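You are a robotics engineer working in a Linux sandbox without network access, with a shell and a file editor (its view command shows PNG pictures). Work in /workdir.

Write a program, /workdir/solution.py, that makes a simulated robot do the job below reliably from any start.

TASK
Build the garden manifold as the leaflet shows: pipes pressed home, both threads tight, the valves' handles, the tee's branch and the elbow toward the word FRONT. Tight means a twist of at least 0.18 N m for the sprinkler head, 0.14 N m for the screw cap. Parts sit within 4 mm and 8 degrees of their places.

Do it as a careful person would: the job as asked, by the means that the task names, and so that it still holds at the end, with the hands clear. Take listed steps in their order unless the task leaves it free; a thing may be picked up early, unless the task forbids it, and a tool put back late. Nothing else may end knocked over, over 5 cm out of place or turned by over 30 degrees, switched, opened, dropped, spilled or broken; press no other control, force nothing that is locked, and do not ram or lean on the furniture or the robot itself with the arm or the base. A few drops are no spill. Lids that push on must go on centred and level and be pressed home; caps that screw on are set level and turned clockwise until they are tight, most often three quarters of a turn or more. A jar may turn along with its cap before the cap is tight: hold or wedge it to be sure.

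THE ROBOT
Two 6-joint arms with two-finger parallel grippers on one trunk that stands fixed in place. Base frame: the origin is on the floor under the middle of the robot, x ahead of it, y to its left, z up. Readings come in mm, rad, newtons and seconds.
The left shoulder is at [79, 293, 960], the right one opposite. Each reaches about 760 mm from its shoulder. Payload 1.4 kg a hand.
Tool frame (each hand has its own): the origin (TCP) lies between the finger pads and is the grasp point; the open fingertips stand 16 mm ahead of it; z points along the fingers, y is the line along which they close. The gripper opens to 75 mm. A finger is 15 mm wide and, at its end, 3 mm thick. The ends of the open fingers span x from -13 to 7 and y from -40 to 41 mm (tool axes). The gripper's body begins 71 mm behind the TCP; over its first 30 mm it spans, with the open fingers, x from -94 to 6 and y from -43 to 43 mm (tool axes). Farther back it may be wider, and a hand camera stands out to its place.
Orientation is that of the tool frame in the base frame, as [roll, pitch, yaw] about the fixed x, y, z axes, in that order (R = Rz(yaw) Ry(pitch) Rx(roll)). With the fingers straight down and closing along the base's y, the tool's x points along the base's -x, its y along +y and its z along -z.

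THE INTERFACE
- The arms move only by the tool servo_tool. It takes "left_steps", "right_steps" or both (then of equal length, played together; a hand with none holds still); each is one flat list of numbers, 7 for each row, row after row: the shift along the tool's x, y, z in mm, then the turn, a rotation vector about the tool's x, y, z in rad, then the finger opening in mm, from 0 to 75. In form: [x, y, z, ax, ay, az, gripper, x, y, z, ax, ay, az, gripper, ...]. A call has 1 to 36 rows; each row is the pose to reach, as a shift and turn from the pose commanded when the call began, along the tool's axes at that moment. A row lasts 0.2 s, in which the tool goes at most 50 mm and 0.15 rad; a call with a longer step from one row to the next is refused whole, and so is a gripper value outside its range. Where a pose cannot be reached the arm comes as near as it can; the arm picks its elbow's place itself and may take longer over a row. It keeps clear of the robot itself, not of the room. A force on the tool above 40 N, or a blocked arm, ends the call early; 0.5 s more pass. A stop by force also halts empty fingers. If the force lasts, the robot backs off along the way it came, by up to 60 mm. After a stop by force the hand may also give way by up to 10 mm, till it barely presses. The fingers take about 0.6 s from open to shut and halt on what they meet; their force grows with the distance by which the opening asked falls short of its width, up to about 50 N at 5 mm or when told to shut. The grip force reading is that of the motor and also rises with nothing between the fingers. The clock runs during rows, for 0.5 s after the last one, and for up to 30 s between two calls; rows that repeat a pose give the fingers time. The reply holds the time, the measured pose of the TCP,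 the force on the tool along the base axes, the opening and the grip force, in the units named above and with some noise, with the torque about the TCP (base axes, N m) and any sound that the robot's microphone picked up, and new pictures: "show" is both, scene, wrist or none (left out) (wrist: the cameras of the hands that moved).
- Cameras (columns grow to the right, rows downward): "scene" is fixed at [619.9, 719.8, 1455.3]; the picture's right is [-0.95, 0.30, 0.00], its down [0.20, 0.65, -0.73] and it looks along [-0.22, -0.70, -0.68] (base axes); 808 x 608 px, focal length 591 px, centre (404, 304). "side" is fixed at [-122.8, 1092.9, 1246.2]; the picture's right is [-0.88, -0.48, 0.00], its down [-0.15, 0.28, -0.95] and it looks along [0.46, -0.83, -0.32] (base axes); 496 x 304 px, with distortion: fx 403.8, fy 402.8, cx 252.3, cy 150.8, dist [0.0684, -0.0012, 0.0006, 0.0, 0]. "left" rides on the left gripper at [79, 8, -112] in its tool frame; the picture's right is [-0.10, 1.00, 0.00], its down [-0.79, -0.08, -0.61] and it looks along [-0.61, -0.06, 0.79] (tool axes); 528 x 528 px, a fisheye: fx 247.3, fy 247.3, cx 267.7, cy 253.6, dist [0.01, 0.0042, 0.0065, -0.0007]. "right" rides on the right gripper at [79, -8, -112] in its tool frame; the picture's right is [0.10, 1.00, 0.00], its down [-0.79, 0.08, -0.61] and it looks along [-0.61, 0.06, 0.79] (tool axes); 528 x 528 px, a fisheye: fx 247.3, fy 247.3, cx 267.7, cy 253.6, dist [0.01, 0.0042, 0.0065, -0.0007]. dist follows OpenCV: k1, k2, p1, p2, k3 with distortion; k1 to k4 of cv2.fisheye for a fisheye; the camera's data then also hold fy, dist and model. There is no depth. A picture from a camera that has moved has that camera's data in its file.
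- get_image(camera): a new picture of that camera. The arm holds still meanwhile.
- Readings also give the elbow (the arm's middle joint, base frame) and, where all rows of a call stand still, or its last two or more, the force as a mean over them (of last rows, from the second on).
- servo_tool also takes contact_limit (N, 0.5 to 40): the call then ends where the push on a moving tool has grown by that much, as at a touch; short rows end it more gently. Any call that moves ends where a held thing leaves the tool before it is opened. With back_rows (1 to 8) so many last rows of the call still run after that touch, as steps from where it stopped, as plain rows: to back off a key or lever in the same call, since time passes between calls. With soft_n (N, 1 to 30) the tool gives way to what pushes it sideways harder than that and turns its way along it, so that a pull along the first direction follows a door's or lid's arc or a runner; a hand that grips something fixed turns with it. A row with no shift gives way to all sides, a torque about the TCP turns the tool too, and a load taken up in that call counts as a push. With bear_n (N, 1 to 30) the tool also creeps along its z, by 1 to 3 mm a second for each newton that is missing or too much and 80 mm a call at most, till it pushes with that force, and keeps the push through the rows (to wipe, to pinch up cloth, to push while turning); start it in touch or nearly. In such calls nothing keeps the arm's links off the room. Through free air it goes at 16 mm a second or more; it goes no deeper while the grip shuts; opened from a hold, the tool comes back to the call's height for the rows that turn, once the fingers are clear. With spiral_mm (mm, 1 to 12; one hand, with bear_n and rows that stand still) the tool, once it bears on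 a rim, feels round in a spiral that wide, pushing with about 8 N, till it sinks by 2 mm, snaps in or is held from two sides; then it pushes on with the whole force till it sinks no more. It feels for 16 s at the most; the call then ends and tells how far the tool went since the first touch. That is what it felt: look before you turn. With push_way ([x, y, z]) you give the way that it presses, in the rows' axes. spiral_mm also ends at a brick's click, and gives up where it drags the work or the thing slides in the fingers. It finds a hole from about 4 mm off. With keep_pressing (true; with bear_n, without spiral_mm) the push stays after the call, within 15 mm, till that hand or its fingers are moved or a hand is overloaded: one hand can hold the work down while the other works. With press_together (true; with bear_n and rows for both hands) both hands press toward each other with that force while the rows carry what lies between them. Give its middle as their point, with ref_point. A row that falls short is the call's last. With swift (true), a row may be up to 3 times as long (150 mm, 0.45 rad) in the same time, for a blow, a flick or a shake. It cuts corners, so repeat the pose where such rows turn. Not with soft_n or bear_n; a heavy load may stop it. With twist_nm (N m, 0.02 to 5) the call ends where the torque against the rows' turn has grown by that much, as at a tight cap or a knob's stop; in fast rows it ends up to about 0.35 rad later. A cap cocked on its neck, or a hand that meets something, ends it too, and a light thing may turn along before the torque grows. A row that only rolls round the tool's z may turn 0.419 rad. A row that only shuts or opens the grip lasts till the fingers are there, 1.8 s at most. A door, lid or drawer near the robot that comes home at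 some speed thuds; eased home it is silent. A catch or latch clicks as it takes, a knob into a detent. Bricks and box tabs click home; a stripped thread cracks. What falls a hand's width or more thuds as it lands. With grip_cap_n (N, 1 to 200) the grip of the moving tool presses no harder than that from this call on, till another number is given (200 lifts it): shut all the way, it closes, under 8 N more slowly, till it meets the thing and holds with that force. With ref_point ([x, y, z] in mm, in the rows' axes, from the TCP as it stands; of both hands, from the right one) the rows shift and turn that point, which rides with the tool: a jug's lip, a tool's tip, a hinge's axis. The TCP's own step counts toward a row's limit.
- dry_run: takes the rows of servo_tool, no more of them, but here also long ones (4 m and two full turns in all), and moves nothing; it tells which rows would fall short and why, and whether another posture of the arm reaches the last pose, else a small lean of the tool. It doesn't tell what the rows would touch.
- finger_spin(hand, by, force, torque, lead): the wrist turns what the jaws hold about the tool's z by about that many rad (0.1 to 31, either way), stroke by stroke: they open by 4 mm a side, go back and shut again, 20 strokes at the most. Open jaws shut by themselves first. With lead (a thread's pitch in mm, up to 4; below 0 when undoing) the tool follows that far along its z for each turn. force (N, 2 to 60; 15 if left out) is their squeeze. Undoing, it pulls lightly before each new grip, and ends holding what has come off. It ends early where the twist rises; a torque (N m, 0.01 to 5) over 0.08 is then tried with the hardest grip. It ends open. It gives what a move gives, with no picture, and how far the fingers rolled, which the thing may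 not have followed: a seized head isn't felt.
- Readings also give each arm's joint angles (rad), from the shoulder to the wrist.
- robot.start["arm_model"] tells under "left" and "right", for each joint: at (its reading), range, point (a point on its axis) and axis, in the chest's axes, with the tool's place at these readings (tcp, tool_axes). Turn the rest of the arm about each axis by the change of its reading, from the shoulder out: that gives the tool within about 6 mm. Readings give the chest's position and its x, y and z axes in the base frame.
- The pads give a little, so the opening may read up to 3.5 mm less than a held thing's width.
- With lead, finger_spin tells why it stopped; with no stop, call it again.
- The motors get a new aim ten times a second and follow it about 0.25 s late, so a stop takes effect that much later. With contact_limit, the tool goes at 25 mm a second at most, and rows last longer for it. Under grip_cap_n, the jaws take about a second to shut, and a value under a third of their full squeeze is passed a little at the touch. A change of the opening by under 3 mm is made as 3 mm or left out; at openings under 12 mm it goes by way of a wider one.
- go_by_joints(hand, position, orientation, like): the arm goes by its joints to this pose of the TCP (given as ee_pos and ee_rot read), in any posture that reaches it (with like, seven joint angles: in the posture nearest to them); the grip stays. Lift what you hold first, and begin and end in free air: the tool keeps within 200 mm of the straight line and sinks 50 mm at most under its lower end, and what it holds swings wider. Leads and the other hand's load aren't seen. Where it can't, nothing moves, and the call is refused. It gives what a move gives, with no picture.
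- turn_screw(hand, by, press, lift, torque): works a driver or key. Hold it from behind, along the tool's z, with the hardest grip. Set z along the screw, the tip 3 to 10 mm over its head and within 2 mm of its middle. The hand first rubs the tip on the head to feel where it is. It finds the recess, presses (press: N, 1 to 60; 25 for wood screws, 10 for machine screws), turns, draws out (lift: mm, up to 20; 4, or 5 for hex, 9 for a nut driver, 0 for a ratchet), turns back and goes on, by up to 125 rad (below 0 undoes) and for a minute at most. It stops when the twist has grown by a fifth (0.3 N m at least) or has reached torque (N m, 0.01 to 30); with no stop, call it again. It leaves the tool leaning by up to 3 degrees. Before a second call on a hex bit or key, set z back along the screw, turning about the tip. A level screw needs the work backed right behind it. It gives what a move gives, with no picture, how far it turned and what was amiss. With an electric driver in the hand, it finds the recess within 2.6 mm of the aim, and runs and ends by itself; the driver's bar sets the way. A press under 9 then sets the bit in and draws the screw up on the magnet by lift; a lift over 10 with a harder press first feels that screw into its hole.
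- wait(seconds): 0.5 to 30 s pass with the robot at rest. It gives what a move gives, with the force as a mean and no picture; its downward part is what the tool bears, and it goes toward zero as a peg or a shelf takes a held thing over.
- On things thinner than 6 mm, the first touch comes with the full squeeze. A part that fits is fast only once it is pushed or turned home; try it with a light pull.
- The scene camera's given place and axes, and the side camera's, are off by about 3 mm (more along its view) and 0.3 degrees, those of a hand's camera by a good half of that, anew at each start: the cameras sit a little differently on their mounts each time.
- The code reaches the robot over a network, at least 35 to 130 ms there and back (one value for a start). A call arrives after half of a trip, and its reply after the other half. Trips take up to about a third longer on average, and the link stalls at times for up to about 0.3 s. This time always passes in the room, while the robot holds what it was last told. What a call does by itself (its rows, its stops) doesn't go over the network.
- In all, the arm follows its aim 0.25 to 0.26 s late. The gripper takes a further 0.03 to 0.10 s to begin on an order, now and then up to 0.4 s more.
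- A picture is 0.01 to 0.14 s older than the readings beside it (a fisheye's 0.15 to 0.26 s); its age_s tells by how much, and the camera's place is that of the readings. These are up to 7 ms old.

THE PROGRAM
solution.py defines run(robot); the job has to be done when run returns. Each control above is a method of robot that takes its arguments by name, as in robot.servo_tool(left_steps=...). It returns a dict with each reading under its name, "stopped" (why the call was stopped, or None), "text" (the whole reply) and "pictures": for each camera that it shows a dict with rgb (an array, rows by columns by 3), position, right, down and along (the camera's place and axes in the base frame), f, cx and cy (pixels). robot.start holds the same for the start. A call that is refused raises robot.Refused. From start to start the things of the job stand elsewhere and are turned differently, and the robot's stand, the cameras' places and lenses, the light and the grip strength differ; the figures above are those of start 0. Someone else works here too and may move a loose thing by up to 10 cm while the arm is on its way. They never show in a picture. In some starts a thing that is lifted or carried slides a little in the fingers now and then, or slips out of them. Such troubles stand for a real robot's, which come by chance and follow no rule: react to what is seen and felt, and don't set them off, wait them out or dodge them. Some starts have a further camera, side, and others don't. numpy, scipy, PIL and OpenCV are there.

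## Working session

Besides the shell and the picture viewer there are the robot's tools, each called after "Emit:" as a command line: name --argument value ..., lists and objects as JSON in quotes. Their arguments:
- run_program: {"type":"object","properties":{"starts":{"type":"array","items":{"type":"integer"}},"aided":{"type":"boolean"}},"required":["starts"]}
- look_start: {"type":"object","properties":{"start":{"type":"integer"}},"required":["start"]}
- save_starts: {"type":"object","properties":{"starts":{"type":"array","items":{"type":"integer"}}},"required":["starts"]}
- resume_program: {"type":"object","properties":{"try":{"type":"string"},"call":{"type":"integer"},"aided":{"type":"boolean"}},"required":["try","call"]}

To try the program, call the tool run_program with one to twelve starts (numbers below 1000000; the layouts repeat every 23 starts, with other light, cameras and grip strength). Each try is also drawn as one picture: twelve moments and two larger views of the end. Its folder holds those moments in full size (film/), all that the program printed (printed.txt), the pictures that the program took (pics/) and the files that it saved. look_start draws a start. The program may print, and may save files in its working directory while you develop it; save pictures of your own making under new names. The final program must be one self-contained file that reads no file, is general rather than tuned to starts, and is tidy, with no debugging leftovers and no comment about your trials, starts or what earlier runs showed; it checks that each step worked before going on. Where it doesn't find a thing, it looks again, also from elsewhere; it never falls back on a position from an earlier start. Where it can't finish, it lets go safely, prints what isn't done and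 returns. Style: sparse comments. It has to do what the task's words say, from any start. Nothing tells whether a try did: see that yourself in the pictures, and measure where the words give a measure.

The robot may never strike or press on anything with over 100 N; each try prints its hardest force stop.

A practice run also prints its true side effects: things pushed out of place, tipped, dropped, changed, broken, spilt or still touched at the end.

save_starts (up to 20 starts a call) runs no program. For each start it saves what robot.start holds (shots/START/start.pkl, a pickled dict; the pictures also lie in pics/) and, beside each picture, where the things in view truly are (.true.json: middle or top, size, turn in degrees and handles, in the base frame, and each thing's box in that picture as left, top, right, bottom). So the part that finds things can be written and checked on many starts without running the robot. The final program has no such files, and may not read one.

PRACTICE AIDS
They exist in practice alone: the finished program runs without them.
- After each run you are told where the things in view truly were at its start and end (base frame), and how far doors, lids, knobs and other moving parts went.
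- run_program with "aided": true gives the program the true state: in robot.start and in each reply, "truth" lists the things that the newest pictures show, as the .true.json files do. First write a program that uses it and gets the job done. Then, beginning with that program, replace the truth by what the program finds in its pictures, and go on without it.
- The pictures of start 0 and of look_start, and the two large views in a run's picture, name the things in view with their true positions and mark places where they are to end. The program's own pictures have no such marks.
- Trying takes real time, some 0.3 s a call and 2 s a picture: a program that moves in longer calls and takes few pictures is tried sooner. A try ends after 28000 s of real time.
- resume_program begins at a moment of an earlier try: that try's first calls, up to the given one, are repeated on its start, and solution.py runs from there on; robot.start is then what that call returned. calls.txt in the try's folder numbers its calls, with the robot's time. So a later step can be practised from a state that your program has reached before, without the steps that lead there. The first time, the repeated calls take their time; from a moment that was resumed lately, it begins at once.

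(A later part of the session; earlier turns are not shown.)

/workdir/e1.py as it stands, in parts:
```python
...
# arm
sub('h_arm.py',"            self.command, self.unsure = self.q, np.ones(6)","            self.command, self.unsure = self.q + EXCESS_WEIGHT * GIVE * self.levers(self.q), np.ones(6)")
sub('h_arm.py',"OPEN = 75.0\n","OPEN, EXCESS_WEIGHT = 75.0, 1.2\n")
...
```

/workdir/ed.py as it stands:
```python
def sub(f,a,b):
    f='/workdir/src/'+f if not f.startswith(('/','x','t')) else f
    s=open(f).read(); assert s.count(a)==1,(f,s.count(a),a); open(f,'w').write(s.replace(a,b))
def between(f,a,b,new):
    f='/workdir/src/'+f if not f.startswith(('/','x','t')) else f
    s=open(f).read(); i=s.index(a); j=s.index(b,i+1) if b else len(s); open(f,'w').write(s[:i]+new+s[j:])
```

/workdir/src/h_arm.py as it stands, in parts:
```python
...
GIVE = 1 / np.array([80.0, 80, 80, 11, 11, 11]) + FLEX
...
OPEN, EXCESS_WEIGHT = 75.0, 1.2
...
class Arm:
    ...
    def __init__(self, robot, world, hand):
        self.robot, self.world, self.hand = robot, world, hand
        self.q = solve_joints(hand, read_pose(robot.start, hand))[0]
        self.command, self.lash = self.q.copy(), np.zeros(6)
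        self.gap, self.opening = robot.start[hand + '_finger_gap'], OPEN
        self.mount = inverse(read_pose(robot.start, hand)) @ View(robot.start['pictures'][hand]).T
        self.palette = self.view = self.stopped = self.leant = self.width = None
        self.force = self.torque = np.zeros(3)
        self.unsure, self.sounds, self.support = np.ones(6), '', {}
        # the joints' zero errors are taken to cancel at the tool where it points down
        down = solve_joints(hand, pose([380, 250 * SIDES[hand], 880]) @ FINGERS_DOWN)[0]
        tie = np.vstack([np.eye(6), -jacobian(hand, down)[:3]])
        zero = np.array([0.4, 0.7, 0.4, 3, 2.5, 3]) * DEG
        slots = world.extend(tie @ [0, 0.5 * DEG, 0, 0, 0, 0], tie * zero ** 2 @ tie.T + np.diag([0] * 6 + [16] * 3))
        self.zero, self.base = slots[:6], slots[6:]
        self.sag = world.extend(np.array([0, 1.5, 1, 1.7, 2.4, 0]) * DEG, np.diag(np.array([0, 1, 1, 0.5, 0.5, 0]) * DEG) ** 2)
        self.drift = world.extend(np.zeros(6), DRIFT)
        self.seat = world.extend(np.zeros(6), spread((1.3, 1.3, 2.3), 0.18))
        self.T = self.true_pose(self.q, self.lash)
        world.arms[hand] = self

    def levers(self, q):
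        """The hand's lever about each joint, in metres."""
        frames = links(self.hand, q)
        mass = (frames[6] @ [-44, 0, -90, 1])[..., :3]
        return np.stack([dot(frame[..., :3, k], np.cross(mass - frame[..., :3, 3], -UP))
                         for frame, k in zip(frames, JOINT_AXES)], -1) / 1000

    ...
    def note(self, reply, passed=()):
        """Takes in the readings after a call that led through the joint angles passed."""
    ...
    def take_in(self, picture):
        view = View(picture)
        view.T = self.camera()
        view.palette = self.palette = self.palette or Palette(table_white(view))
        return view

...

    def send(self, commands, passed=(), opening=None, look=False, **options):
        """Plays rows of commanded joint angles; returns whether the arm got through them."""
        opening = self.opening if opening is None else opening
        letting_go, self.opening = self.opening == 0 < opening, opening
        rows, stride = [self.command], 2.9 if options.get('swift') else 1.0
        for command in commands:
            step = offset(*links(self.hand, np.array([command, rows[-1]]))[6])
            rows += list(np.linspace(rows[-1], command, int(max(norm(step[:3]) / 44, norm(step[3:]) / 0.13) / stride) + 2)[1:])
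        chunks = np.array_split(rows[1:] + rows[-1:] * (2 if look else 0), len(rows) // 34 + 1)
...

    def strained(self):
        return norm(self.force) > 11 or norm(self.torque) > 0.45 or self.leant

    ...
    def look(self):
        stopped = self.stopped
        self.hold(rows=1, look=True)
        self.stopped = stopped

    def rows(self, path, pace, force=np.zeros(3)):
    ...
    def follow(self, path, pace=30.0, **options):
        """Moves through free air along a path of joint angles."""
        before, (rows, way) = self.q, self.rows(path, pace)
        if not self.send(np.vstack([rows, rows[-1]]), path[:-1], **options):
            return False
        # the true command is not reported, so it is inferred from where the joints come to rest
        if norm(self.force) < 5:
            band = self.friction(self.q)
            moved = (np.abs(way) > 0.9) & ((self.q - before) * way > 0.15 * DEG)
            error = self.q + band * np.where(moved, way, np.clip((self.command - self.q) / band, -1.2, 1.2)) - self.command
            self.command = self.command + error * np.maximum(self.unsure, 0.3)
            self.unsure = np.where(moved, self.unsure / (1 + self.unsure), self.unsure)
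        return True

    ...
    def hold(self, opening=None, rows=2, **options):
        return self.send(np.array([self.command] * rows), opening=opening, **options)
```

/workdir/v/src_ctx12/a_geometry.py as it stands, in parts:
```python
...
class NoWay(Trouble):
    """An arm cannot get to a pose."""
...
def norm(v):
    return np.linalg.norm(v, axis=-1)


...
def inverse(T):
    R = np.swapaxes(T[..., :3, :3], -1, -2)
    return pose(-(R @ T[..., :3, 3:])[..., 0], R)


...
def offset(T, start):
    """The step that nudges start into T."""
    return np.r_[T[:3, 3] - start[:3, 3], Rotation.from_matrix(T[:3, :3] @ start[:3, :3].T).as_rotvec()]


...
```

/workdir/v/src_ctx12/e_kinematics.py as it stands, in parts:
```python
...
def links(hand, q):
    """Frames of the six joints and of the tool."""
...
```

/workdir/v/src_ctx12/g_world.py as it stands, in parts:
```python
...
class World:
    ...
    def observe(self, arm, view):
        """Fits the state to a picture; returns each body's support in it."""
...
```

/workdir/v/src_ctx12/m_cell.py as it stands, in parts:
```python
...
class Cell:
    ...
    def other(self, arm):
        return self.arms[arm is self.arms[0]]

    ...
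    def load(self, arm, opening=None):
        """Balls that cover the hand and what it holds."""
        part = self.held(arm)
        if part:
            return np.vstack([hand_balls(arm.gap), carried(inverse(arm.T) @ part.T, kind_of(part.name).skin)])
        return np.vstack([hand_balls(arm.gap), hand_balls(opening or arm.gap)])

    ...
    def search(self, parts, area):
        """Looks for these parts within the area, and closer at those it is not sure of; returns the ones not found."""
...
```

```bash
cd /workdir && cat harness.py trace.py v/wash.py v/skip.py ed.py && cat src/g_world.py
```

```text
import pickle,hashlib,glob,os,time,traceback,sys
np.set_printoptions(precision=2,suppress=True,linewidth=170)
def _strip(r):
    r=dict(r)
    if r.get('pictures'): r['pictures']={c:{**p,'rgb':hashlib.md5(np.ascontiguousarray(p['rgb']).tobytes()).hexdigest()} for c,p in r['pictures'].items()}
    return r
def load_tape(folder):
    log=pickle.load(open(folder+'/tape.pkl','rb'))
    if not os.path.exists(folder+'/hash.pkl'): pickle.dump({hashlib.md5(np.ascontiguousarray(cv2.imread(f)[:,:,::-1]).tobytes()).hexdigest():os.path.abspath(f) for f in glob.glob(folder+'/pics/*.png')},open(folder+'/hash.pkl','wb'))
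    return log,pickle.load(open(folder+'/hash.pkl','rb'))
def fill(r,files): return _fill(r,files)
def _fill(r,files):
    r=dict(r)
    if r.get('pictures'): r['pictures']={c:{**p,'rgb':np.ascontiguousarray(cv2.imread(files[p['rgb']])[:,:,::-1])} for c,p in r['pictures'].items()}
    return r
class TapeEnd(BaseException): pass
class Tape:
    def __init__(self,robot,n=0):
        self.robot=robot; self.n=n; self.Refused=robot.Refused; self.start=self.last=robot.start; self.log={n:['start',{},_strip(robot.start)]}
    def __getattr__(self,name):
        if name.startswith('_'): raise AttributeError(name)
        def call(**args):
            self.n+=1
            try: r=getattr(self.robot,name)(**args)
            except self.Refused as x: self.log[self.n]=[name,args,str(x)]; raise
            self.log[self.n]=[name,args,_strip(r)]; self.last={**self.last,**r} if name!='dry_run' else self.last; return r
        return call
    def save(self): pickle.dump(self.log,open('tape.pkl','wb'))
class _P(pickle.Pickler):
    def persistent_id(s,o):
        if isinstance(o,type) and globals().get(o.__name__) is o: return ('c',o.__name__)
        if isinstance(o,Shape):
            for n,v in SHAPES.items():
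                if v is o: return ('s',n)
        if isinstance(o,Tape): return ('r',0)
        if isinstance(o,View): return ('v',0)
        if isinstance(o,Palette): return ('p',tuple(o.white))
def snapshot(job,f): _P(open(f,'wb')).dump(job)
def restore(f,robot=None):
    class U(pickle.Unpickler):
        def persistent_load(s,k): return {'c':lambda:globals()[k[1]],'s':lambda:SHAPES[k[1]],'r':lambda:robot,'v':lambda:None,'p':lambda:Palette(np.array(k[1]))}[k[0]]()
    return U(open(f,'rb')).load()
def said(r): return ' | '.join(l for l in r['text'].split('\n') if 'joints allow' not in l and not l.startswith(('left_','right_','clock','chest','truth','[','{',' ')))[:400]
_restore=restore
def restore(f,robot=None):
    j=_restore(f,robot)
    for k in ('trying','failed'): j.__dict__.setdefault(k,[])
    for a in j.arms: a.__dict__.setdefault('leant',None)
    return j
import sys
NAMES={'manifold header':'header','threaded adaptor':'adaptor','rubber washer':'washer','blue-handled stop valve':'blue valve','red-handled stop valve':'red valve','banded tee':'tee','spout elbow':'elbow'}
TR={'goal':None,'job':None,'tape':None,'part':None,'depth':0}
def _f(v,n=1): return '('+' '.join('%.*f'%(n,x) for x in v)+')'
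def _truth(name,near=None):
    T=[t for t in TR['tape'].last.get('truth') or [] if NAMES.get(t['name'],t['name'])==name]
    if not T: return ''
    t=min(T,key=lambda t:norm(np.array(t['centre'])-near))
    return ' T%s t%s y%s'%(_f(np.array(t['centre'])-near),t['tilt'],t['yaw'])
def _wrap(cls,name,show=None):
    f=getattr(cls,name)
    def g(self,*a,**k):
        print('%s>%s #%d t=%.0f'%(' '*TR['depth'],name,TR['tape'].n,TR['tape'].last['clock']),show(self,*a,**k) if show else ''); TR['depth']+=1
        try: return f(self,*a,**k)
        except Trouble as e:
            if not hasattr(e,'told'): print('!!TROUBLE',name,TR['tape'].n,e); e.told=1
            raise
        finally: TR['depth']-=1
    setattr(cls,name,g)
def _ti(self,*a): Exception.__init__(self,*a); print('  (raised: %s)'%a[0]) if not isinstance(self,NoWay) else None
Trouble.__init__=_ti
def _set(key,v): TR[key]=v; return ''
def _how(c,part,st,side,k,g):
    T=st.poses[k]@st.grips.tools[g]; TR['part']=part
    return '%s %s at%s axis%s tilt%d reach%d grip%s cost%.1f play%d'%(part.name,'LR'[side],_f(st.poses[k][:3,3],0),_f(st.poses[k][:3,2]),np.degrees(np.arccos(-T[2,2])),norm(T[:2,3]-shoulder(c.arms[side].hand)[:2]),_f(st.grips.tools[g][:3,3],0),st.cost[side,k,g],st.play[side,k,g])
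_wrap(Job,'install',lambda s,g:_set('goal',g)+_set('job',s)+'== '+g.name)
_wrap(Job,'grab',_how); _wrap(Job,'set_down',_how)
for _n in ('find_boards','find_header','enter','hook_on','press_home','screw_tight','seat_washer','regain','recover','seek','leave','regrip','withdraw','inspect','put_away'):
    if hasattr(Job,_n): _wrap(Job,_n)
def _sw(c,goal,st,worth,sweep):
    TR['part']=goal.part
    return 'worth %.1f steps %d '%(worth,sweep[3])+_how(c,goal.part,st,*sweep[:3]) if sweep else ''
_wrap(Job,'tighten',_sw)
_wrap(Job,'reach_for',lambda s,arm,part,grip,o:(_set('part',part)+'hold %s tilt%d'%(arm.hand,np.degrees(np.arccos(-(part.T@grip)[2,2]))) if part.name=='adaptor' and part.holder else ''))
_ff=Job.find_fitted
def _ff2(self,goal,views):
    r=_ff(self,goal,views); p=goal.part; t,l=evidence(p,views,[b for b in self.world.bodies if b is not p]); print('   fitted',p.name,r,'sure %d'%(100*t/(l+40)),'miss',_f(goal.miss(p)),'askew %.1f'%np.degrees(goal.askew(p)),_truth(p.name,p.centre),'|',_truth('header',self.header.centre)); return r
Job.find_fitted=_ff2
_search=Job.search
def _s(self,parts,area):
    t=time.process_time(); print('>search',TR['tape'].n,[p.name for p in parts],np.array(area).round().tolist()); r=_search(self,parts,area)
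    print('  searched %.0fs'%(time.process_time()-t),TR['tape'].n,'missing',[p.name for p in r],'; '.join('%s%s%s'%(p.name[:5],_f(p.centre,0),'' if p.T[2,2]>.99 else _f(p.T[:3,2])) for p in parts if p not in r)); return r
Job.search=_s
_find=find
def find(*a):
    r=_find(*a); print('   find',' '.join('%s%s%d'%(b.name[:5],_f(b.centre[:2],0),100*b.sureness) for b in r)); return r
_sure=Job.sureness
def _su(self,b,*v):
    r=_sure(self,b,*v); print('      sure %s %d (%d)'%(b.name,100*r,len(v))); return r
_sb=Job.stand_by
def _sb2(self,arm,part,*b):
    t=time.process_time(); _sb(self,arm,part,*b); o=self.other(arm)
    print('   standby %.1fs'%(time.process_time()-t),'dist %.0f angle %.0f'%(norm(o.camera()[:3,3]-part.centre),np.degrees(angle_between(o.camera()[:3,3]-part.centre,arm.camera()[:3,3]-part.centre))) if self.watcher else 'NONE')
Job.stand_by=_sb2
_go=Arm.go
def _go2(self,*p,**k): TR['aim']=p[-1]; return _go(self,*p,**k)
Arm.go=_go2
Job.sureness=_su
_send=Arm.send
def _sd(self,commands,passed=(),opening=None,look=False,**o):
    r=_send(self,commands,passed,opening,look,**o); tape=TR['tape']; fr=sys._getframe(1); names=[]
    while fr and len(names)<2:
        if fr.f_code.co_name not in ('follow','go','move','hold','g','_sd','look','send'): names.append(fr.f_code.co_name+(str(fr.f_locals['force']) if fr.f_code.co_name=='pulse' else ''))
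        fr=fr.f_back
    s='    %d%s %s g%.1f F%s Tz%.2f'%(tape.n,self.hand[0],'<'.join(names),self.gap,_f(self.force,0),self.torque[2]); p,g=TR['part'],TR['goal']
    if p is not None and g and p in self.world.bodies:
        m=g.miss(p)
        if norm(m)<60: s+=' miss'+_f(m)+' lean%.1f'%np.degrees(angle_between(p.T[:3,2],UP))+(' askew%.1f'%np.degrees(g.askew(p)) if HOLDS[p.name][0]==1 else '')
        if isinstance(p.holder,Arm) and look: s+=' hand'+_f(apply(inverse(p.holder.T),p.centre))
        if look: s+=' s%d'%(100*self.support.get(p,(0,0))[0])+_truth(p.name,p.centre)
        if look and norm(m)<60: s+=' |%d'%(100*self.support.get(g.parent,(0,0))[0])+_truth('header',g.header.centre)
    if TR.get('aim') is not None and names[0] in ('let_go','tighten'): s+=' land'+_f((self.T-TR['aim'])[:3,3],0)
    TR['aim']=None
    if tape.log[tape.n][2].get('heard'): s+=' HEARD %s'%tape.last['heard']
    if self.stopped: s+=' STOP '+str(self.stopped)[:110]
    print(s); return r
Arm.send=_sd
_obs=World.observe
def _ob(self,arm,view,*a,**k):
    r=_obs(self,arm,view,*a,**k); t=TR['tape']; t.log[t.n][3:]=[dict(hand=arm.hand,view=view.T,tool=arm.T,gap=arm.gap,white=arm.palette.white,bodies=[(b.name,b.T,b.holder is arm) for b in self.bodies])]; return r
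World.observe=_ob
def _snap(name):
    f=getattr(Job,name)
    def g(self,*a,**k): snapshot(self,'s%d.pkl'%TR['tape'].n); return f(self,*a,**k)
    setattr(Job,name,g)
for _n in ('advance','press_home','screw_tight','seat_washer'): _snap(_n)
if RESUME:
    def _init(self,robot):
        self.__dict__=restore('%s/s%d.pkl'%RESUME,robot).__dict__; TR['part']=next((p for p in self.parts if isinstance(p.holder,Arm)),None)
    Job.__init__=_init; Job.survey=lambda self:None
_inst=Job.install
def _i(self,goal):
    if TR['tape'].last['clock']>globals().get('CLOCK',3900): raise TapeEnd
    try: _inst(self,goal)
    except Trouble as e:
        if not globals().get('SKIP'): raise
        print('!!SKIPPED',goal.name,goal.outlet,e); TR.setdefault('skipped',[]).append(goal.name)
        self.goals=[g for g in self.goals if g.outlet!=goal.outlet or g.done]
        with suppress(Trouble): self.recover(goal)
Job.install=_i
_build=Job.build
def _b(self):
    goals=self.goals; self.goals=goals[:globals().get('UPTO',99)]
    try: _build(self)
    finally: self.goals=goals; snapshot(self,'end.pkl')
Job.build=_b
_run=run
def run(robot):
    if 'SPECIAL' in globals() and SPECIAL(robot): return
    robot=TR['tape']=Tape(robot,*RESUME[1:]); out=sys.stdout; sys.stdout=open('out.txt','w',buffering=1); t=time.process_time()
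    try: _run(robot)
    except TapeEnd: pass
    except Exception: traceback.print_exc(file=sys.stdout); print('CRASH',file=out)
    print('END calls',robot.n,'clock',robot.last['clock'],'cpu %.0f'%(time.process_time()-t),'rss',__import__('resource').getrusage(0).ru_maxrss//1000); sys.stdout=out; robot.save(); print('troubles',[(g.name,g.troubles) for g in TR['job'].goals if g.troubles] if TR['job'] else None,'skipped',TR.get('skipped'),'open',[g.name for g in TR['job'].goals if not g.done] if TR['job'] else None)
PINCH=0
LEAFLET=[('long pipe',0),('adaptor',0),('washer',0)]
Job.inspect=lambda s,o:None
def PEEK(job,arm,goal,tag):
    eye=job.watcher or arm
    r=eye.robot.get_image(camera=eye.hand); T={t['name']:t for t in r.get('truth') or []}
    w,h,a=T.get('rubber washer'),T.get('manifold header'),T.get('threaded adaptor')
    if not w or not a: print('PEEK',tag,'not shown'); return
    d=np.array(w['centre'])-np.array(a['centre'])-23.2*UP; u=unit((goal.part or job.held(arm)).T[:3,1]*[1,1,0]) if tag not in('open','up') else TR['u']; TR['u']=u
    print('PEEK',tag,'beyond %.1f aside %.1f z %.1f tilt %s'%(-d@u,np.cross(u,d)[2],d[2],w['tilt']),'adaptor',a['centre'],a['tilt'],'gap %.1f'%arm.gap,'F',_f([arm.force@u,np.cross(u,arm.force)[2],arm.force[2]]))
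SKIP=True
def sub(f,a,b):
    f='/workdir/src/'+f if not f.startswith(('/','x','t')) else f
    s=open(f).read(); assert s.count(a)==1,(f,s.count(a),a); open(f,'w').write(s.replace(a,b))
def between(f,a,b,new):
    f='/workdir/src/'+f if not f.startswith(('/','x','t')) else f
    s=open(f).read(); i=s.index(a); j=s.index(b,i+1) if b else len(s); open(f,'w').write(s[:i]+new+s[j:])


# ---------------------------------------------------------------- what is known of the room and the arms

BORNE_OUT = 0.17


class World:
    """A Kalman filter over the arms' errors and the poses of all things."""

    def __init__(self):
        self.x, self.P = np.zeros(0), np.zeros((0, 0))
        self.arms, self.bodies = {}, []

    def extend(self, mean, covariance):
        slots = len(self.x) + np.arange(len(mean))
        self.x, self.P = np.r_[self.x, mean], block_diag(self.P, covariance)
        return slots

    def put(self, body, T, covariance, holder=None):
        """Starts the body's estimate anew at T; it and the covariance are kept in the frame of any holder."""
        if body.slots is None:
            body.slots = self.extend(np.zeros(6), covariance)
        if body not in self.bodies:
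            self.bodies.append(body)
        self.x[body.slots] = self.P[body.slots] = self.P[:, body.slots] = 0
        self.P[np.ix_(body.slots, body.slots)] = covariance
        body.holder, body.anchor, body.T = holder, inverse(holder.T) @ T if holder else T, T

    def doubt(self, body, covariance):
        self.P[np.ix_(body.slots, body.slots)] += covariance

    def forget(self, body):
        if body in self.bodies:
            self.bodies.remove(body)
        body.holder = None

    def measure(self, body, T, frame, covariance):
        """Takes in that the body is at T, as judged from a frame with this sensitivity."""
        S = np.linalg.solve(about(body.T[:3, 3]), self.sensitivity(body) - frame)
        gain = self.P @ S.T @ np.linalg.inv(S @ self.P @ S.T + covariance)
        self.x, self.P = self.x + gain @ offset(T, body.T), self.P - gain @ S @ self.P
        self.refresh()

    def refresh(self):
        for arm in self.arms.values():
            arm.T = arm.true_pose(arm.q, arm.lash)
        for body in sorted(self.bodies, key=Body.storey):
            T = nudged(body.anchor, self.x[body.slots])
            body.T = body.holder.T @ T if body.holder else T

    def sensitivity(self, body):
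        """The body's twist for each change of the state."""
        if isinstance(body.holder, Body):
            S = self.sensitivity(body.holder)
        else:
            S = body.holder.sensitivity() if body.holder else np.zeros((6, len(self.x)))
        if body.slots is not None:
            S[:, body.slots] = about(body.T[:3, 3]) @ (both_axes(body.holder.T) if body.holder else np.eye(6))
        return S

    def observe(self, arm, view):
        """Fits the state to a picture; returns each body's support in it."""
        view.T, view.hands = arm.camera(), [other.hand_body(other is arm) for other in self.arms.values()]
        prior, wanted = self.x, [body for body in self.bodies if view.may_show(body)]
        fits = [self.fit(arm, view, wanted, prior, prior, 6.0)]
        if fits[0][0] < BORNE_OUT:
            fits += [self.fit(arm, view, wanted, prior, start, 3.0) for start in self.leaps(arm, view, wanted, prior)]
        share, x, covariance, support = max(fits, key=lambda fit: fit[0] + 0.07 * (fit is fits[0]))
        self.P = covariance if share > BORNE_OUT / 2 else (covariance + 3 * self.P) / 4
        self.assume(x, arm, view)
        return support

    def assume(self, x, arm, view):
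        self.x = x
        self.refresh()
        view.T = arm.camera()
        for hand, other in zip(view.hands, self.arms.values()):
            hand.T = other.T

    def leaps(self, arm, view, wanted, prior):
        """States far from the prior that bring much of the outline onto edges."""
        self.assume(prior, arm, view)
        outline = Outline(view, wanted, self.bodies + view.hands)
        if outline.length.sum() < 120:
            return []
        variances, axes = np.linalg.eigh(self.P)
        root, rows = axes * np.sqrt(np.maximum(variances, 0)), twist_rows(view, outline)[1]
        relative = np.array([self.sensitivity(body) - arm.sensitivity(camera=True) for body in self.bodies]) @ root
        moves, sizes, modes = np.linalg.svd((rows[:, None] @ relative[outline.owner])[:, 0], full_matrices=False)
        tries = np.random.default_rng(0).normal(0, 2.2, (4000, 4))
        edges = cv2.blur(cv2.dilate(np.float32(Matches(view, outline, 24).strength), np.ones((1, 7))), (7, 1))
        steps = np.int32(np.clip(2 * moves[:, :4] * sizes[:4] @ tries.T + edges.shape[1] / 2, 0, edges.shape[1] - 1))
        scores = outline.length @ np.take_along_axis(edges, steps, 1) - 0.5 * dot(tries, tries)
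        return prior + tries[np.argsort(-scores)[:4]] @ modes[:4] @ root.T

    def fit(self, arm, view, wanted, prior, start, widest):
        """The share of the outlines that is borne out, the state, its covariance and each body's support."""
        self.assume(start, arm, view)
        among = self.bodies + view.hands
        wanted = wanted + [hand for hand in view.hands if hand.holder is arm and arm.gap > 60]
        for stage, floor in enumerate((2.0, 1.3, 0.9)):
            outline = Outline(view, wanted, among) if stage != 1 else outline
            outline.keep((outline.inner != ROBOT) | (outline.pixels[:, 1] < 305))
            seen = [(body, outline.owner == among.index(body)) for body in wanted]
            relative = [self.sensitivity(body) - arm.sensitivity(camera=True) for body in wanted]
            rows, sigma = twist_rows(view, outline)[1], np.zeros(len(outline.owner))
            for (body, own_points), S in zip(seen, relative):
                sigma[own_points] = dot(rows[own_points] @ (S @ self.P @ S.T), rows[own_points])
            sigma = np.clip(np.sqrt(sigma) * 0.6 ** stage, floor, max(widest / 2 ** stage, 1.5))
            matches = Matches(view, outline, np.ceil(2 * sigma.max(initial=1.5)))
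            for _ in range(3):
                pixels, rows = twist_rows(view, outline)
                way, trust = matches.residuals(pixels, sigma)
                weights = trust * outline.length / 3 / np.maximum(sigma, 1) ** 2
                H, g = np.zeros_like(self.P), np.zeros_like(self.x)
                for (body, own_points), S in zip(seen, relative):
                    J, A = rows[own_points], about(body.centre)
                    information = J.T @ (J * weights[own_points, None])
                    blunt = np.linalg.inv(np.eye(6) + information @ A @ model_error(body, view) @ A.T)
                    H += S.T @ blunt @ information @ S
                    g += S.T @ blunt @ J.T @ (weights * way)[own_points]
                gain = np.linalg.solve(np.eye(len(g)) + self.P @ H, self.P)
                self.assume(prior + gain @ (g + H @ (self.x - prior)), arm, view)
        support = {body: matches.support(body) for body in wanted if body in self.bodies}
        shares, lengths = np.array([(BORNE_OUT, 20), *support.values()]).T
        return shares @ lengths / lengths.sum(), self.x, (gain + gain.T) / 2, support


def model_error(body, view):
    """A picture tells a thing's distance only by its width, which blur, glare and a squeeze falsify."""
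    depth = np.r_[body.centre - view.eye, 0, 0, 0] * (0.8 if body.name == 'washer' else 0.25) / body.shape.half[:2].min()
    return spread(0.15, 0.25) + np.outer(depth, depth)
```

```bash
cd /workdir && grep -n "def " src/k_find.py && sed -n '/^def evidence/,/^def settled/p' src/k_find.py | head -90 && cat src/e_kinematics.py && cat t48.py
```

```text
12:    def __init__(self, view, known):
26:    def suits(self, material):
29:    def patches(self, materials):
34:    def maps(self, material):
52:    def __init__(self, name):
60:    def make(self, side):
71:    def scores(self, clues, poses, shifts):
91:def top_height(points, known):
101:def settled(body, known):
111:def guesses(name, clues, known, area, count):
151:def likeness(name, T, U):
159:def refine(body, views, known, covariance):
178:def evidence(body, views, known):
198:def sureness(body, views, known):
203:def missing(body, views, known):
209:def overlap(body, other):
220:def find(names, views, known, area):
224:    def judged(body, near, handicap):
250:def find_slab(name, view, area, height, tilt):
def evidence(body, views, known):
    """How much the pictures speak for the body, by its outline and its colours, and that outline's length."""
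    total = seen = 0.0
    for view in views:
        among = [body] + known + view.hands
        outline = Outline(view, [body], among)
        if not len(outline.owner):
            continue
        support, length = Matches(view, outline, 2).support(body)
        total, seen = total + (support - 0.2) * length, seen + length
        grid = np.stack(np.meshgrid(*map(np.arange, outline.pixels.min(0), outline.pixels.max(0), [2, 2])), -1)
        grid = grid[view.inside(grid)]
        _, owner, material = cast(among, view.eye, view.rays(grid))
        suits = view.palette.suits(sample(view.rgb, grid), material) ** 0.3
        for m in set(material[owner == 0]) - {HOLE, UNKNOWN}:
            own = suits[(owner == 0) & (material == m)]
            total += 6 * np.sqrt(len(own)) * (min(own.mean(), 0.75) - 0.62)
    return total, seen


def sureness(body, views, known):
    total, length = evidence(body, views, [other for other in known if other is not body])
    return total / (length + 40)


def missing(body, views, known):
    """Whether the pictures plainly show that the body is not there."""
    total, length = evidence(body, views, [other for other in known if other is not body])
    return total < 0.05 * length - 8


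def overlap(body, other):
    """Share of the body that lies within the other; pegs, on which parts stand, don't count."""
    if norm(body.centre - other.centre) > body.shape.radius + other.shape.radius or other.name.endswith('board'):
        return 0.0
    return np.mean(other.shape.distances(apply(inverse(other.T) @ body.T, body.shape.core)).min(1) < 0)


# how far a thing may be from where it was guessed, and the handicap of a fit with that freedom
FREEDOMS = (spread((3, 3, 0.7), (1.5, 1.5, 10)), 0.0), (spread(3, 10), 0.04)


def find(names, views, known, area):
    """Looks for things of these names (one for each entry); returns those found, the surest first."""
    known, wanted, found, candidates = list(known), list(names), [], []

    def judged(body, near, handicap):
        total, length = evidence(body, near, known)
        body.sureness = total / (length + 40)
        return total - handicap * length, body, near, handicap, len(found)

    clues = [Clues(view, known) for view in views]
    for name in dict.fromkeys(names):
        for T, (covariance, handicap) in product(guesses(name, clues, known, area, 8 + 4 * names.count(name)), FREEDOMS):
            body = Body(name, SHAPES[name], T)
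            near = [view for view in views if view.may_show(body)]
            refine(body, near, known, covariance)
            candidates.append(judged(body, near, handicap))
    while candidates and wanted:
        candidates.sort(key=lambda c: c[0])
        _, body, near, handicap, among = candidates.pop()
        if body.name not in wanted or any(overlap(body, other) > 0.1 for other in known):
            continue
        if among < len(found):
            candidates.append(judged(body, near, handicap))
        else:
            found.append(body)
            known.append(body)
            wanted.remove(body.name)
    return found


def find_slab(name, view, area, height, tilt):
    """Finds a board or the header by its colour against the table; it may seem off by this height and tilt."""
    (_, x), (_, y), (_, z) = SLABS[name][0]
    grid = np.stack(np.meshgrid(np.arange(-x - 21, x + 24, 6), np.arange(-y - 21, y + 24, 6), z / 2), -1).reshape(-1, 3)
    beyond = (np.abs(grid[:, :2]) - [x, y]).max(1)
    random = np.random.default_rng(0)
    chosen = random.permutation(np.flatnonzero(beyond > -24))[:500]
    grid, signs = grid[chosen], -np.sign(beyond[chosen])
    own = view.palette.suits(view.rgb, PLANK if name == 'header' else WOOD)
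    mask = cv2.GaussianBlur(own ** 0.3 - view.palette.suits(view.rgb, TABLE) ** 0.3, (0, 0), 1.5)
    steps, results = np.array([15, 15, height, tilt * DEG, tilt * DEG, 10 * DEG]), []
    for yaw in (-150, -90, -30):
        tries = np.c_[random.uniform(*area, (2000, 2)), np.zeros((2000, 3)), random.normal(yaw, 25, 2000) * DEG]
        for k in range(18):
            poses = pose(tries[:, :3] + TABLE_Z * UP) @ turn(0, tries[:, 3]) @ turn(1, tries[:, 4]) @ turn(2, tries[:, 5])
            pixels = view.project(apply(poses, grid))
            scores = (sample(mask, pixels) * view.inside(pixels)) @ signs / len(signs)
            scores -= 0.002 * norm(tries[:, 2:5] / steps[2:5]) ** 2


# ---------------------------------------------------------------- the arms' geometry

SIDES = {'left': 1.0, 'right': -1.0}
JOINT_LOW = np.array([-2.5, -1.536, 0.30, -1.536, -1.536, -2.059])
JOINT_HIGH = np.array([2.5, 2.059, 3.054, 1.536, 1.536, 2.059])
UPPER_ARM, FOREARM, FOREARM_BEND = 264.0, np.hypot(245, 60), np.arctan2(60, 245)
JOINT_AXES = (2, 1, 1, 1, 0, 2)
FINGERS_DOWN = turn(1, np.pi)
WRIST_TO_TOOL = pose([-44, 0, -166.3]) @ FINGERS_DOWN


def shoulder(hand):
    return np.array([60.0, 300 * SIDES[hand], 960.0])


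def links(hand, q):
    """Frames of the six joints and of the tool."""
    q = np.asarray(q, float) + [0, 0, 0, -np.pi, 0, 0]
    steps = (shoulder(hand), (20, 0, 0), (0, 0, UPPER_ARM), (-60, 0, 245), (0, 0, -74), (0, 0, 0))
    frames = [np.eye(4)]
    for k in range(6):
        frames.append(frames[-1] @ pose(steps[k]) @ turn(JOINT_AXES[k], q[..., k]))
    return frames[1:] + [frames[-1] @ WRIST_TO_TOOL]


def solve_joints(hand, T):
    """Joint angles for tool poses, and how far each pose is inside the arm's limits (rad)."""
    wrist = T @ inverse(WRIST_TO_TOOL)
    x, y, z = np.moveaxis(wrist[..., :3, 3] - shoulder(hand), -1, 0)
    bearing = np.arctan2(y, x)
    M = turn(2, -bearing) @ wrist
    pitch = np.arctan2(M[..., 0, 2], M[..., 2, 2])
    r, z = np.hypot(x, y) - 20 + 74 * np.sin(pitch), z + 74 * np.cos(pitch)
    cos = (r * r + z * z - UPPER_ARM ** 2 - FOREARM ** 2) / (2 * UPPER_ARM * FOREARM)
    bend = np.arccos(np.clip(cos, -1, 1))
    lean = np.arctan2(r, z) - np.arctan2(FOREARM * np.sin(bend), UPPER_ARM + FOREARM * np.cos(bend))
    q = np.stack([bearing, lean, bend + FOREARM_BEND, pitch + np.pi - lean - bend - FOREARM_BEND,
                  np.arcsin(np.clip(-M[..., 1, 2], -1, 1)), np.arctan2(M[..., 1, 0], M[..., 1, 1])], -1)
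    margin = np.minimum(q - JOINT_LOW, JOINT_HIGH - q).min(-1)
    return q, np.minimum(margin, np.where(cos < 1, bend - 0.2, 0.8 - cos))


def jacobian(hand, q):
    """Shift of the TCP and turn of the tool for each joint's turn."""
    frames = links(hand, q)
    axes = np.array([frame[:3, k] for frame, k in zip(frames, JOINT_AXES)])
    return np.c_[np.cross(axes, frames[6][:3, 3] - np.array(frames)[:6, :3, 3]), axes].T


def leaning(heading, tilt):
    """Tool pointing down, its fingers raised by tilt toward the heading."""
    return turn(2, heading) @ turn(1, -np.asarray(tilt)) @ FINGERS_DOWN
from t32 import *
import re
o=pickle.load(open('v/guard.pkl','rb'))+pickle.load(open('v/guard0.pkl','rb')); S=[]
for a,b,TA,TB,gaps,text,r in o:
    if text.startswith('REF') or a+' hand would' in text: continue
    m=re.search(b+r' hand would fall short: row ([\d, ]+) \(row (\d+): ([^;]*); short by ([\d.]+) mm and ([\d.]+)',text)
    bad=[int(x) for x in m[1].split(',')] if m else []
    qa=solve_joints(a,TA[-1])[0]; qb=solve_joints(b,TB)[0]
    if m and 'other arm' in m[3] and bad[0]>=5: S.append((a,b,qa,qb[bad[0]-1],gaps,1,float(m[4])))
    for k in range(4,len(TB)+1):
        if k not in bad and (k+1 in bad or k-1 in bad or k%4==0): S.append((a,b,qa,qb[k-1],gaps,0,0))
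pickle.dump(S,open('v/guard_s.pkl','wb')); print(len(S),sum(s[5] for s in S))
PARTS={'fing':lambda h,q,g:carried(links(h,q)[6],finger_balls(g)),'palm':lambda h,q,g:carried(links(h,q)[6],np.array(PALM)),'wrist':lambda h,q,g:carried(links(h,q)[6],np.array(WRIST)),'cam':lambda h,q,g:carried(links(h,q)[6],np.array(CAMERA)),
 'motor':lambda h,q,g:carried(links(h,q)[3],np.array(MOTOR)),'fore':lambda h,q,g:carried(links(h,q)[2],np.array([(-60*s,0,245*s,45) for s in np.linspace(0,1,7)])),'upper':lambda h,q,g:carried(links(h,q)[1],np.array([(0,0,264*s,45) for s in np.linspace(0,1,7)]))}
names=list(PARTS); G=[]
for a,b,qa,qb,gaps,hit,short in S:
    A=[f(a,qa,gaps[0]) for f in PARTS.values()]; B=[f(b,qb,gaps[1]) for f in PARTS.values()]
    M=np.array([[(norm(x[:,None,:3]-y[:,:3])-x[:,None,3]-y[:,3]).min() for y in B] for x in A]); G.append(np.minimum(M,M.T))
G=np.array(G); hit=np.array([s[5] for s in S])>0; pickle.dump((G,hit,names),open('v/guard_g.pkl','wb'))
np.set_printoptions(precision=0); print(names); print('least when free'); print(G[~hit].min(0))
lo=G[~hit].min(0)
for g in G[hit][:0]: pass
ex=(G[hit]-lo); iu=np.triu_indices(len(names)); from collections import Counter
best=[(names[iu[0][k]],names[iu[1][k]],e[iu][k]) for e in ex for k in [e[iu].argmin()]]
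for key,n in Counter((a,b) for a,b,e in best).most_common(): print(key,n,np.percentile([e for a,b,e in best if (a,b)==key],[0,50,90,100]))
print('overall gap at hits',np.percentile(G[hit].min((1,2)),[0,10,50,90,99,100]))
```

```bash
cd /workdir && timeout 600 python t48.py; cat t32.py | head -30; cat t13.py
```

```text
10526 990
['fing', 'palm', 'wrist', 'cam', 'motor', 'fore', 'upper']
least when free
[[  0. -17. -31. -25. -17. -25.   7.]
 [-17. -33. -39. -36. -30. -11.  -6.]
 [-31. -39. -22. -32. -33.  11.   1.]
 [-25. -36. -32. -40. -32. -22.  48.]
 [-17. -30. -33. -32. -31. -47. -21.]
 [-25. -11.  11. -22. -47. -24.  11.]
 [  7.  -6.   1.  48. -21.  11. 120.]]
('fing', 'fing') 433 [ 0.  1. 10. 39.]
('fing', 'palm') 145 [ 0.  3. 10. 38.]
('fing', 'motor') 120 [-3. 17. 27. 40.]
('motor', 'upper') 45 [-3. 11. 22. 66.]
('motor', 'motor') 40 [-3.  9. 17. 36.]
('palm', 'fore') 40 [-3. 22. 31. 41.]
('fing', 'cam') 28 [-1. 10. 19. 30.]
('palm', 'motor') 22 [-1. 18. 31. 34.]
('cam', 'motor') 22 [-2. 11. 22. 28.]
('fing', 'wrist') 19 [-1.  1. 33. 34.]
('motor', 'fore') 17 [ 2. 25. 34. 39.]
('wrist', 'motor') 11 [-2. 11. 16. 17.]
('wrist', 'fore') 10 [-8. 28. 36. 44.]
('fing', 'fore') 9 [16. 25. 36. 41.]
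('palm', 'cam') 5 [ 1.  6.  8. 10.]
('palm', 'wrist') 5 [-2. -2.  1.  1.]
('fing', 'upper') 5 [-1.  8. 17. 22.]
('wrist', 'cam') 4 [-7.  1.  2.  3.]
('wrist', 'upper') 2 [-3. -2. -1. -1.]
('cam', 'fore') 2 [-3. -0.  3.  3.]
('palm', 'palm') 2 [1. 3. 4. 5.]
('palm', 'upper') 1 [-3. -3. -3. -3.]
('fore', 'upper') 1 [-3. -3. -3. -3.]
('cam', 'upper') 1 [-1. -1. -1. -1.]
('wrist', 'wrist') 1 [-5. -5. -5. -5.]
overall gap at hits [-45. -28. -15.   3.  16.  22.]
from pv import *
from t8 import describe
def load(r,n):
    c=restore('%s/%s.pkl'%(folder(r),n if n=='end' else 's%s'%n)); return c
if __name__=='__main__':
    c=load(*sys.argv[1:3]); g=c.open_goals()[0]; print(g.name,g.seat()[:3,3].round(),c.table.round())
    for p in c.parts:
        if p.name==g.name and p in c.world.bodies and not isinstance(p.holder,Body):
            grips,kind=Grips(p),kind_of(p.name); end=Station(c,grips,shifted(g.seat(),g.drop*UP)@SPINS,g.depth-g.drop+20,1.0); a=end.best.copy(); end.checked()
            print(p.centre.round(),p.T[:3,2].round(2),'end',np.isfinite(a).sum(1),np.isfinite(end.best).sum(1),end.best.min(1))
            for k in np.flatnonzero(np.isfinite(a).any(0))[::3]: T=grips.tools[k]; print('   ',T[:3,3].round(),'tilt %.0f'%np.degrees(np.arccos(-T[2,2])),'up' if T[2,0]>0 else 'dn',a[:,k].round(1),end.best[:,k].round(1))
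            t=time.time(); cost,route=plan(c,p,g); print(cost,describe(c,route),time.time()-t)
from t8 import *
def built(s,upto=11):
    c=make(s); tops={}; G=[]
    for n,o in LEAFLET[:upto]:
        g=Goal(c.header,n,o,tops.get(o)); p=next(p for p in c.loose() if p.name==n)
        c.world.put(p,g.seat() if n!='sprinkler head' else shifted(g.seat(),4*UP),spread(1,1),g.parent); g.part=p; G.append(g)
        if n!='washer': tops[o]=p,; tops[o]=g
    return c,G
if __name__=='__main__':
  for s in map(int,sys.argv[1].split(',')):
    if s not in L: continue
    c,G=built(s); part=G[10].part; below=G[10].parent
    holds=Station(c,Grips(below),below.T@kind_of('adaptor').alike,0,tilts=(90,115))
    turns=Station(c,Grips(part),part.T@SPINS,0,0.5)
    t=time.time()
    for ch in zip(*np.nonzero(np.isfinite(holds.cost))): holds.check(*ch)
    for ch in zip(*np.nonzero(np.isfinite(turns.cost))): turns.check(*ch)
    print(s%23,below.T[:3,3].round(),'yaw',round(np.degrees(np.arctan2(c.header.T[1,0],c.header.T[0,0]))),np.isfinite(holds.cost).sum((1,2)),np.isfinite(turns.cost).sum((1,2)),'%.1fs'%(time.time()-t))
    res=[]
    for side,k,g in zip(*np.nonzero(np.isfinite(holds.cost))):
        arm,oth=c.arms[side],c.arms[1-side]; T=holds.tools[k,g]; bulk=arm.bulk(arm.joints(T)[0],27)
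        cost=turns.cost[1-side].copy(); ok=np.isfinite(cost)
        if not ok.any(): continue
        gaps=room(oth,oth.joints(turns.tools[ok])[0],hand_balls(32+PLAY)[::3] if 0 else hand_balls(32+PLAY),bulk)
        cost[ok]+=np.where(gaps>4,0.8*np.exp(-gaps/5),np.inf); gp=np.zeros(cost.shape); gp[ok]=gaps
        gain=1-0.3*(cost+turns.grips.costs); sums=np.cumsum([np.roll(gain,n,0) for n in range(12)],0)
        n,kk,gg=np.unravel_index(sums.argmax(),sums.shape)
        if np.isfinite(sums.max()):
            U=turns.tools[kk,gg]
            res.append((sums.max()-2*holds.cost[side,k,g],'hold %s tilt%d cam%s head%d(b%d) cost%.1f | sweep %d tilt%d cam%s gap%.0f'%('LR'[side],np.degrees(np.arccos(-T[2,2])),'up' if T[2,0]>0 else 'dn',np.degrees(np.arctan2(T[1,2],T[0,2])),np.degrees(bearing(arm,T[:3,3])),holds.cost[side,k,g],n*15,np.degrees(np.arccos(-U[2,2])),'up' if U[2,0]>0 else 'dn',min(gp[kk-b,gg] for b in range(n+1)))))
    for r in sorted(res)[::-1][:2]: print('    %.1f %s'%r,flush=True)
    print('    n',len(res),'%.0fs'%(time.time()-t))
```

```bash
cd /workdir && cp -r src v/src_ctx13 && cat > e.py <<'EOF'
from ed import *
# --- arm
between('h_arm.py','    def send(self','    def strained','''    def steps(self, commands, openings):
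        steps = inverse(links(self.hand, self.command)[6]) @ links(self.hand, commands)[6]
        rows = np.c_[steps[:, :3, 3], Rotation.from_matrix(steps[:, :3, :3]).as_rotvec(), openings]
        return {self.hand + '_steps': np.round(rows, 5).ravel().tolist()}

    def within_reach(self, path):
        """How many of these joint angles the robot would let the arm reach, one after the other."""
        reply = self.robot.dry_run(**self.steps(path + self.command - self.q, [self.opening] * len(path)))
        short = re.search(self.hand + r' hand would fall short: row (\\d+)', reply['text'])
        return int(short[1]) - 1 if short else len(path)

    def send(self, commands, passed=(), opening=None, look=False):
        """Plays rows of commanded joint angles, with any new opening from halfway on; returns whether all went through."""
        opening, rows = self.opening if opening is None else opening, [self.command]
        for command in commands:
            step = offset(*links(self.hand, np.array([command, rows[-1]]))[6])
            rows += list(np.linspace(rows[-1], command, int(max(norm(step[:3]) / 44, norm(step[3:]) / 0.13)) + 2)[1:])
        half, rows = (len(rows) - 1) // 2, np.array(rows[1:] + rows[-1:] * (2 if look else 0))
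        letting_go = self.opening == 0 < opening
        for chunk in np.array_split(np.arange(len(rows)), len(rows) // 34 + 1):
            openings = np.where(chunk < half, self.opening, opening)
            reply = self.robot.servo_tool(**self.steps(rows[chunk], openings),
                                          **({'show': 'wrist'} if look and chunk[-1] == len(rows) - 1 else {}))
            self.command, self.opening = rows[chunk[-1]], openings[-1]
            self.stopped, self.leant = reply['stopped'], 'leant on' in reply['text']
            self.short = any(float(mm) > 2 for mm in re.findall(r'short by ([\\d.]+) mm', reply['text']))
            self.sounds += ' ' + str(reply.get('heard', ''))
            if self.stopped or self.short:
                break
        through = not (self.stopped or self.short)
        self.note(reply, passed if through else ())
        if letting_go or not through:
            self.command, self.unsure = self.q + EXCESS_WEIGHT * GIVE * self.levers(self.q), np.ones(6)
        if look and reply.get('pictures'):
            self.view = self.take_in(reply['pictures'][self.hand])
            self.support = self.world.observe(self, self.view)
        return through

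''')
sub('h_arm.py','''        stopped = self.stopped
        self.hold(rows=1, look=True)
        self.stopped = stopped
''','''        self.hold(rows=1, look=True)
''')
sub('h_arm.py','''        if not self.send(np.vstack([rows, rows[-1]]), path[:-1], **options):
            return False
''','''        if not self.send(np.vstack([rows, rows[-1]]), path[:-1], **options):
            if not self.stopped:
                raise NoWay('the %s arm has fallen short' % self.hand)
            return False
''')
sub('h_arm.py','self.palette = self.view = self.stopped = self.leant = self.width = None','self.palette = self.view = self.stopped = self.short = self.leant = self.width = None')
EOF
grep -n "swift\|\.stopped\|\*\*options" src/*.py; grep -n "would fall short" -r runs/032_*/printed.txt | head -3; python - <<'EOF'
import pickle
o=pickle.load(open('/workdir/v/guard.pkl','rb'))
seen=0
for x in o:
    if 'would' in x[5]:
        print(x[5][:600]); seen+=1
        if seen>2: break
EOF
```

```text
src/h_arm.py:29:        self.palette = self.view = self.stopped = self.leant = self.width = None
src/h_arm.py:125:    def send(self, commands, passed=(), opening=None, look=False, **options):
src/h_arm.py:129:        rows, stride = [self.command], 2.9 if options.get('swift') else 1.0
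src/h_arm.py:137:            reply = self.robot.servo_tool(**{self.hand + '_steps': np.round(rows, 5).ravel().tolist()}, **options,
src/h_arm.py:139:            self.command, self.stopped, self.leant = chunk[-1], reply['stopped'], 'leant on' in reply['text']
src/h_arm.py:142:            if self.stopped or short:
src/h_arm.py:144:        self.note(reply, () if self.stopped else passed)
src/h_arm.py:145:        if self.stopped or short or letting_go:
src/h_arm.py:147:        if short and not self.stopped:
src/h_arm.py:149:        if look and self.stopped:
src/h_arm.py:154:        return not self.stopped
src/h_arm.py:163:        stopped = self.stopped
src/h_arm.py:165:        self.stopped = stopped
src/h_arm.py:180:    def follow(self, path, pace=30.0, **options):
src/h_arm.py:183:        if not self.send(np.vstack([rows, rows[-1]]), path[:-1], **options):
src/h_arm.py:207:    def go(self, *poses, **options):
src/h_arm.py:208:        return self.follow(self.line(*poses), **options)
src/h_arm.py:231:    def hold(self, opening=None, rows=2, **options):
src/h_arm.py:232:        return self.send(np.array([self.command] * rows), opening=opening, **options)
src/p_hands.py:16:    def move(self, arm, *poses, **options):
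src/p_hands.py:17:        if not arm.go(*poses, **options) or arm.strained():
src/q_fit.py:164:            if goal.home() or not forces or arm.stopped:
right hand would fall short: row 14, 15, 16, 17, 18, 19, 20, 21, 22, 23, 24, 25, 26, 27, 28, 29, 30, 31, 32, 33, 34, 35 (row 14: the arm would meet the other arm; short by 4.0 mm and 0.0 rad; another posture of the arm reaches the last pose)
right hand would fall short: row 3, 4, 5, 6, 7, 8, 9, 10, 11, 12, 13, 14, 15, 16, 17, 18, 19, 20, 21, 22, 23, 24, 25, 26, 27, 28, 29, 30, 31, 32, 33, 34, 35 (row 3: the arm would meet the other arm; short by 222.0 mm and 0.681 rad; another posture of the arm reaches the last pose)
left hand would fall short: row 21, 22, 23, 24, 25, 26, 27, 28, 29, 30, 31, 32, 33, 34, 35 (row 21: the arm would meet the other arm; short by 3.0 mm and 0.0 rad; another posture of the arm reaches the last pose)
```

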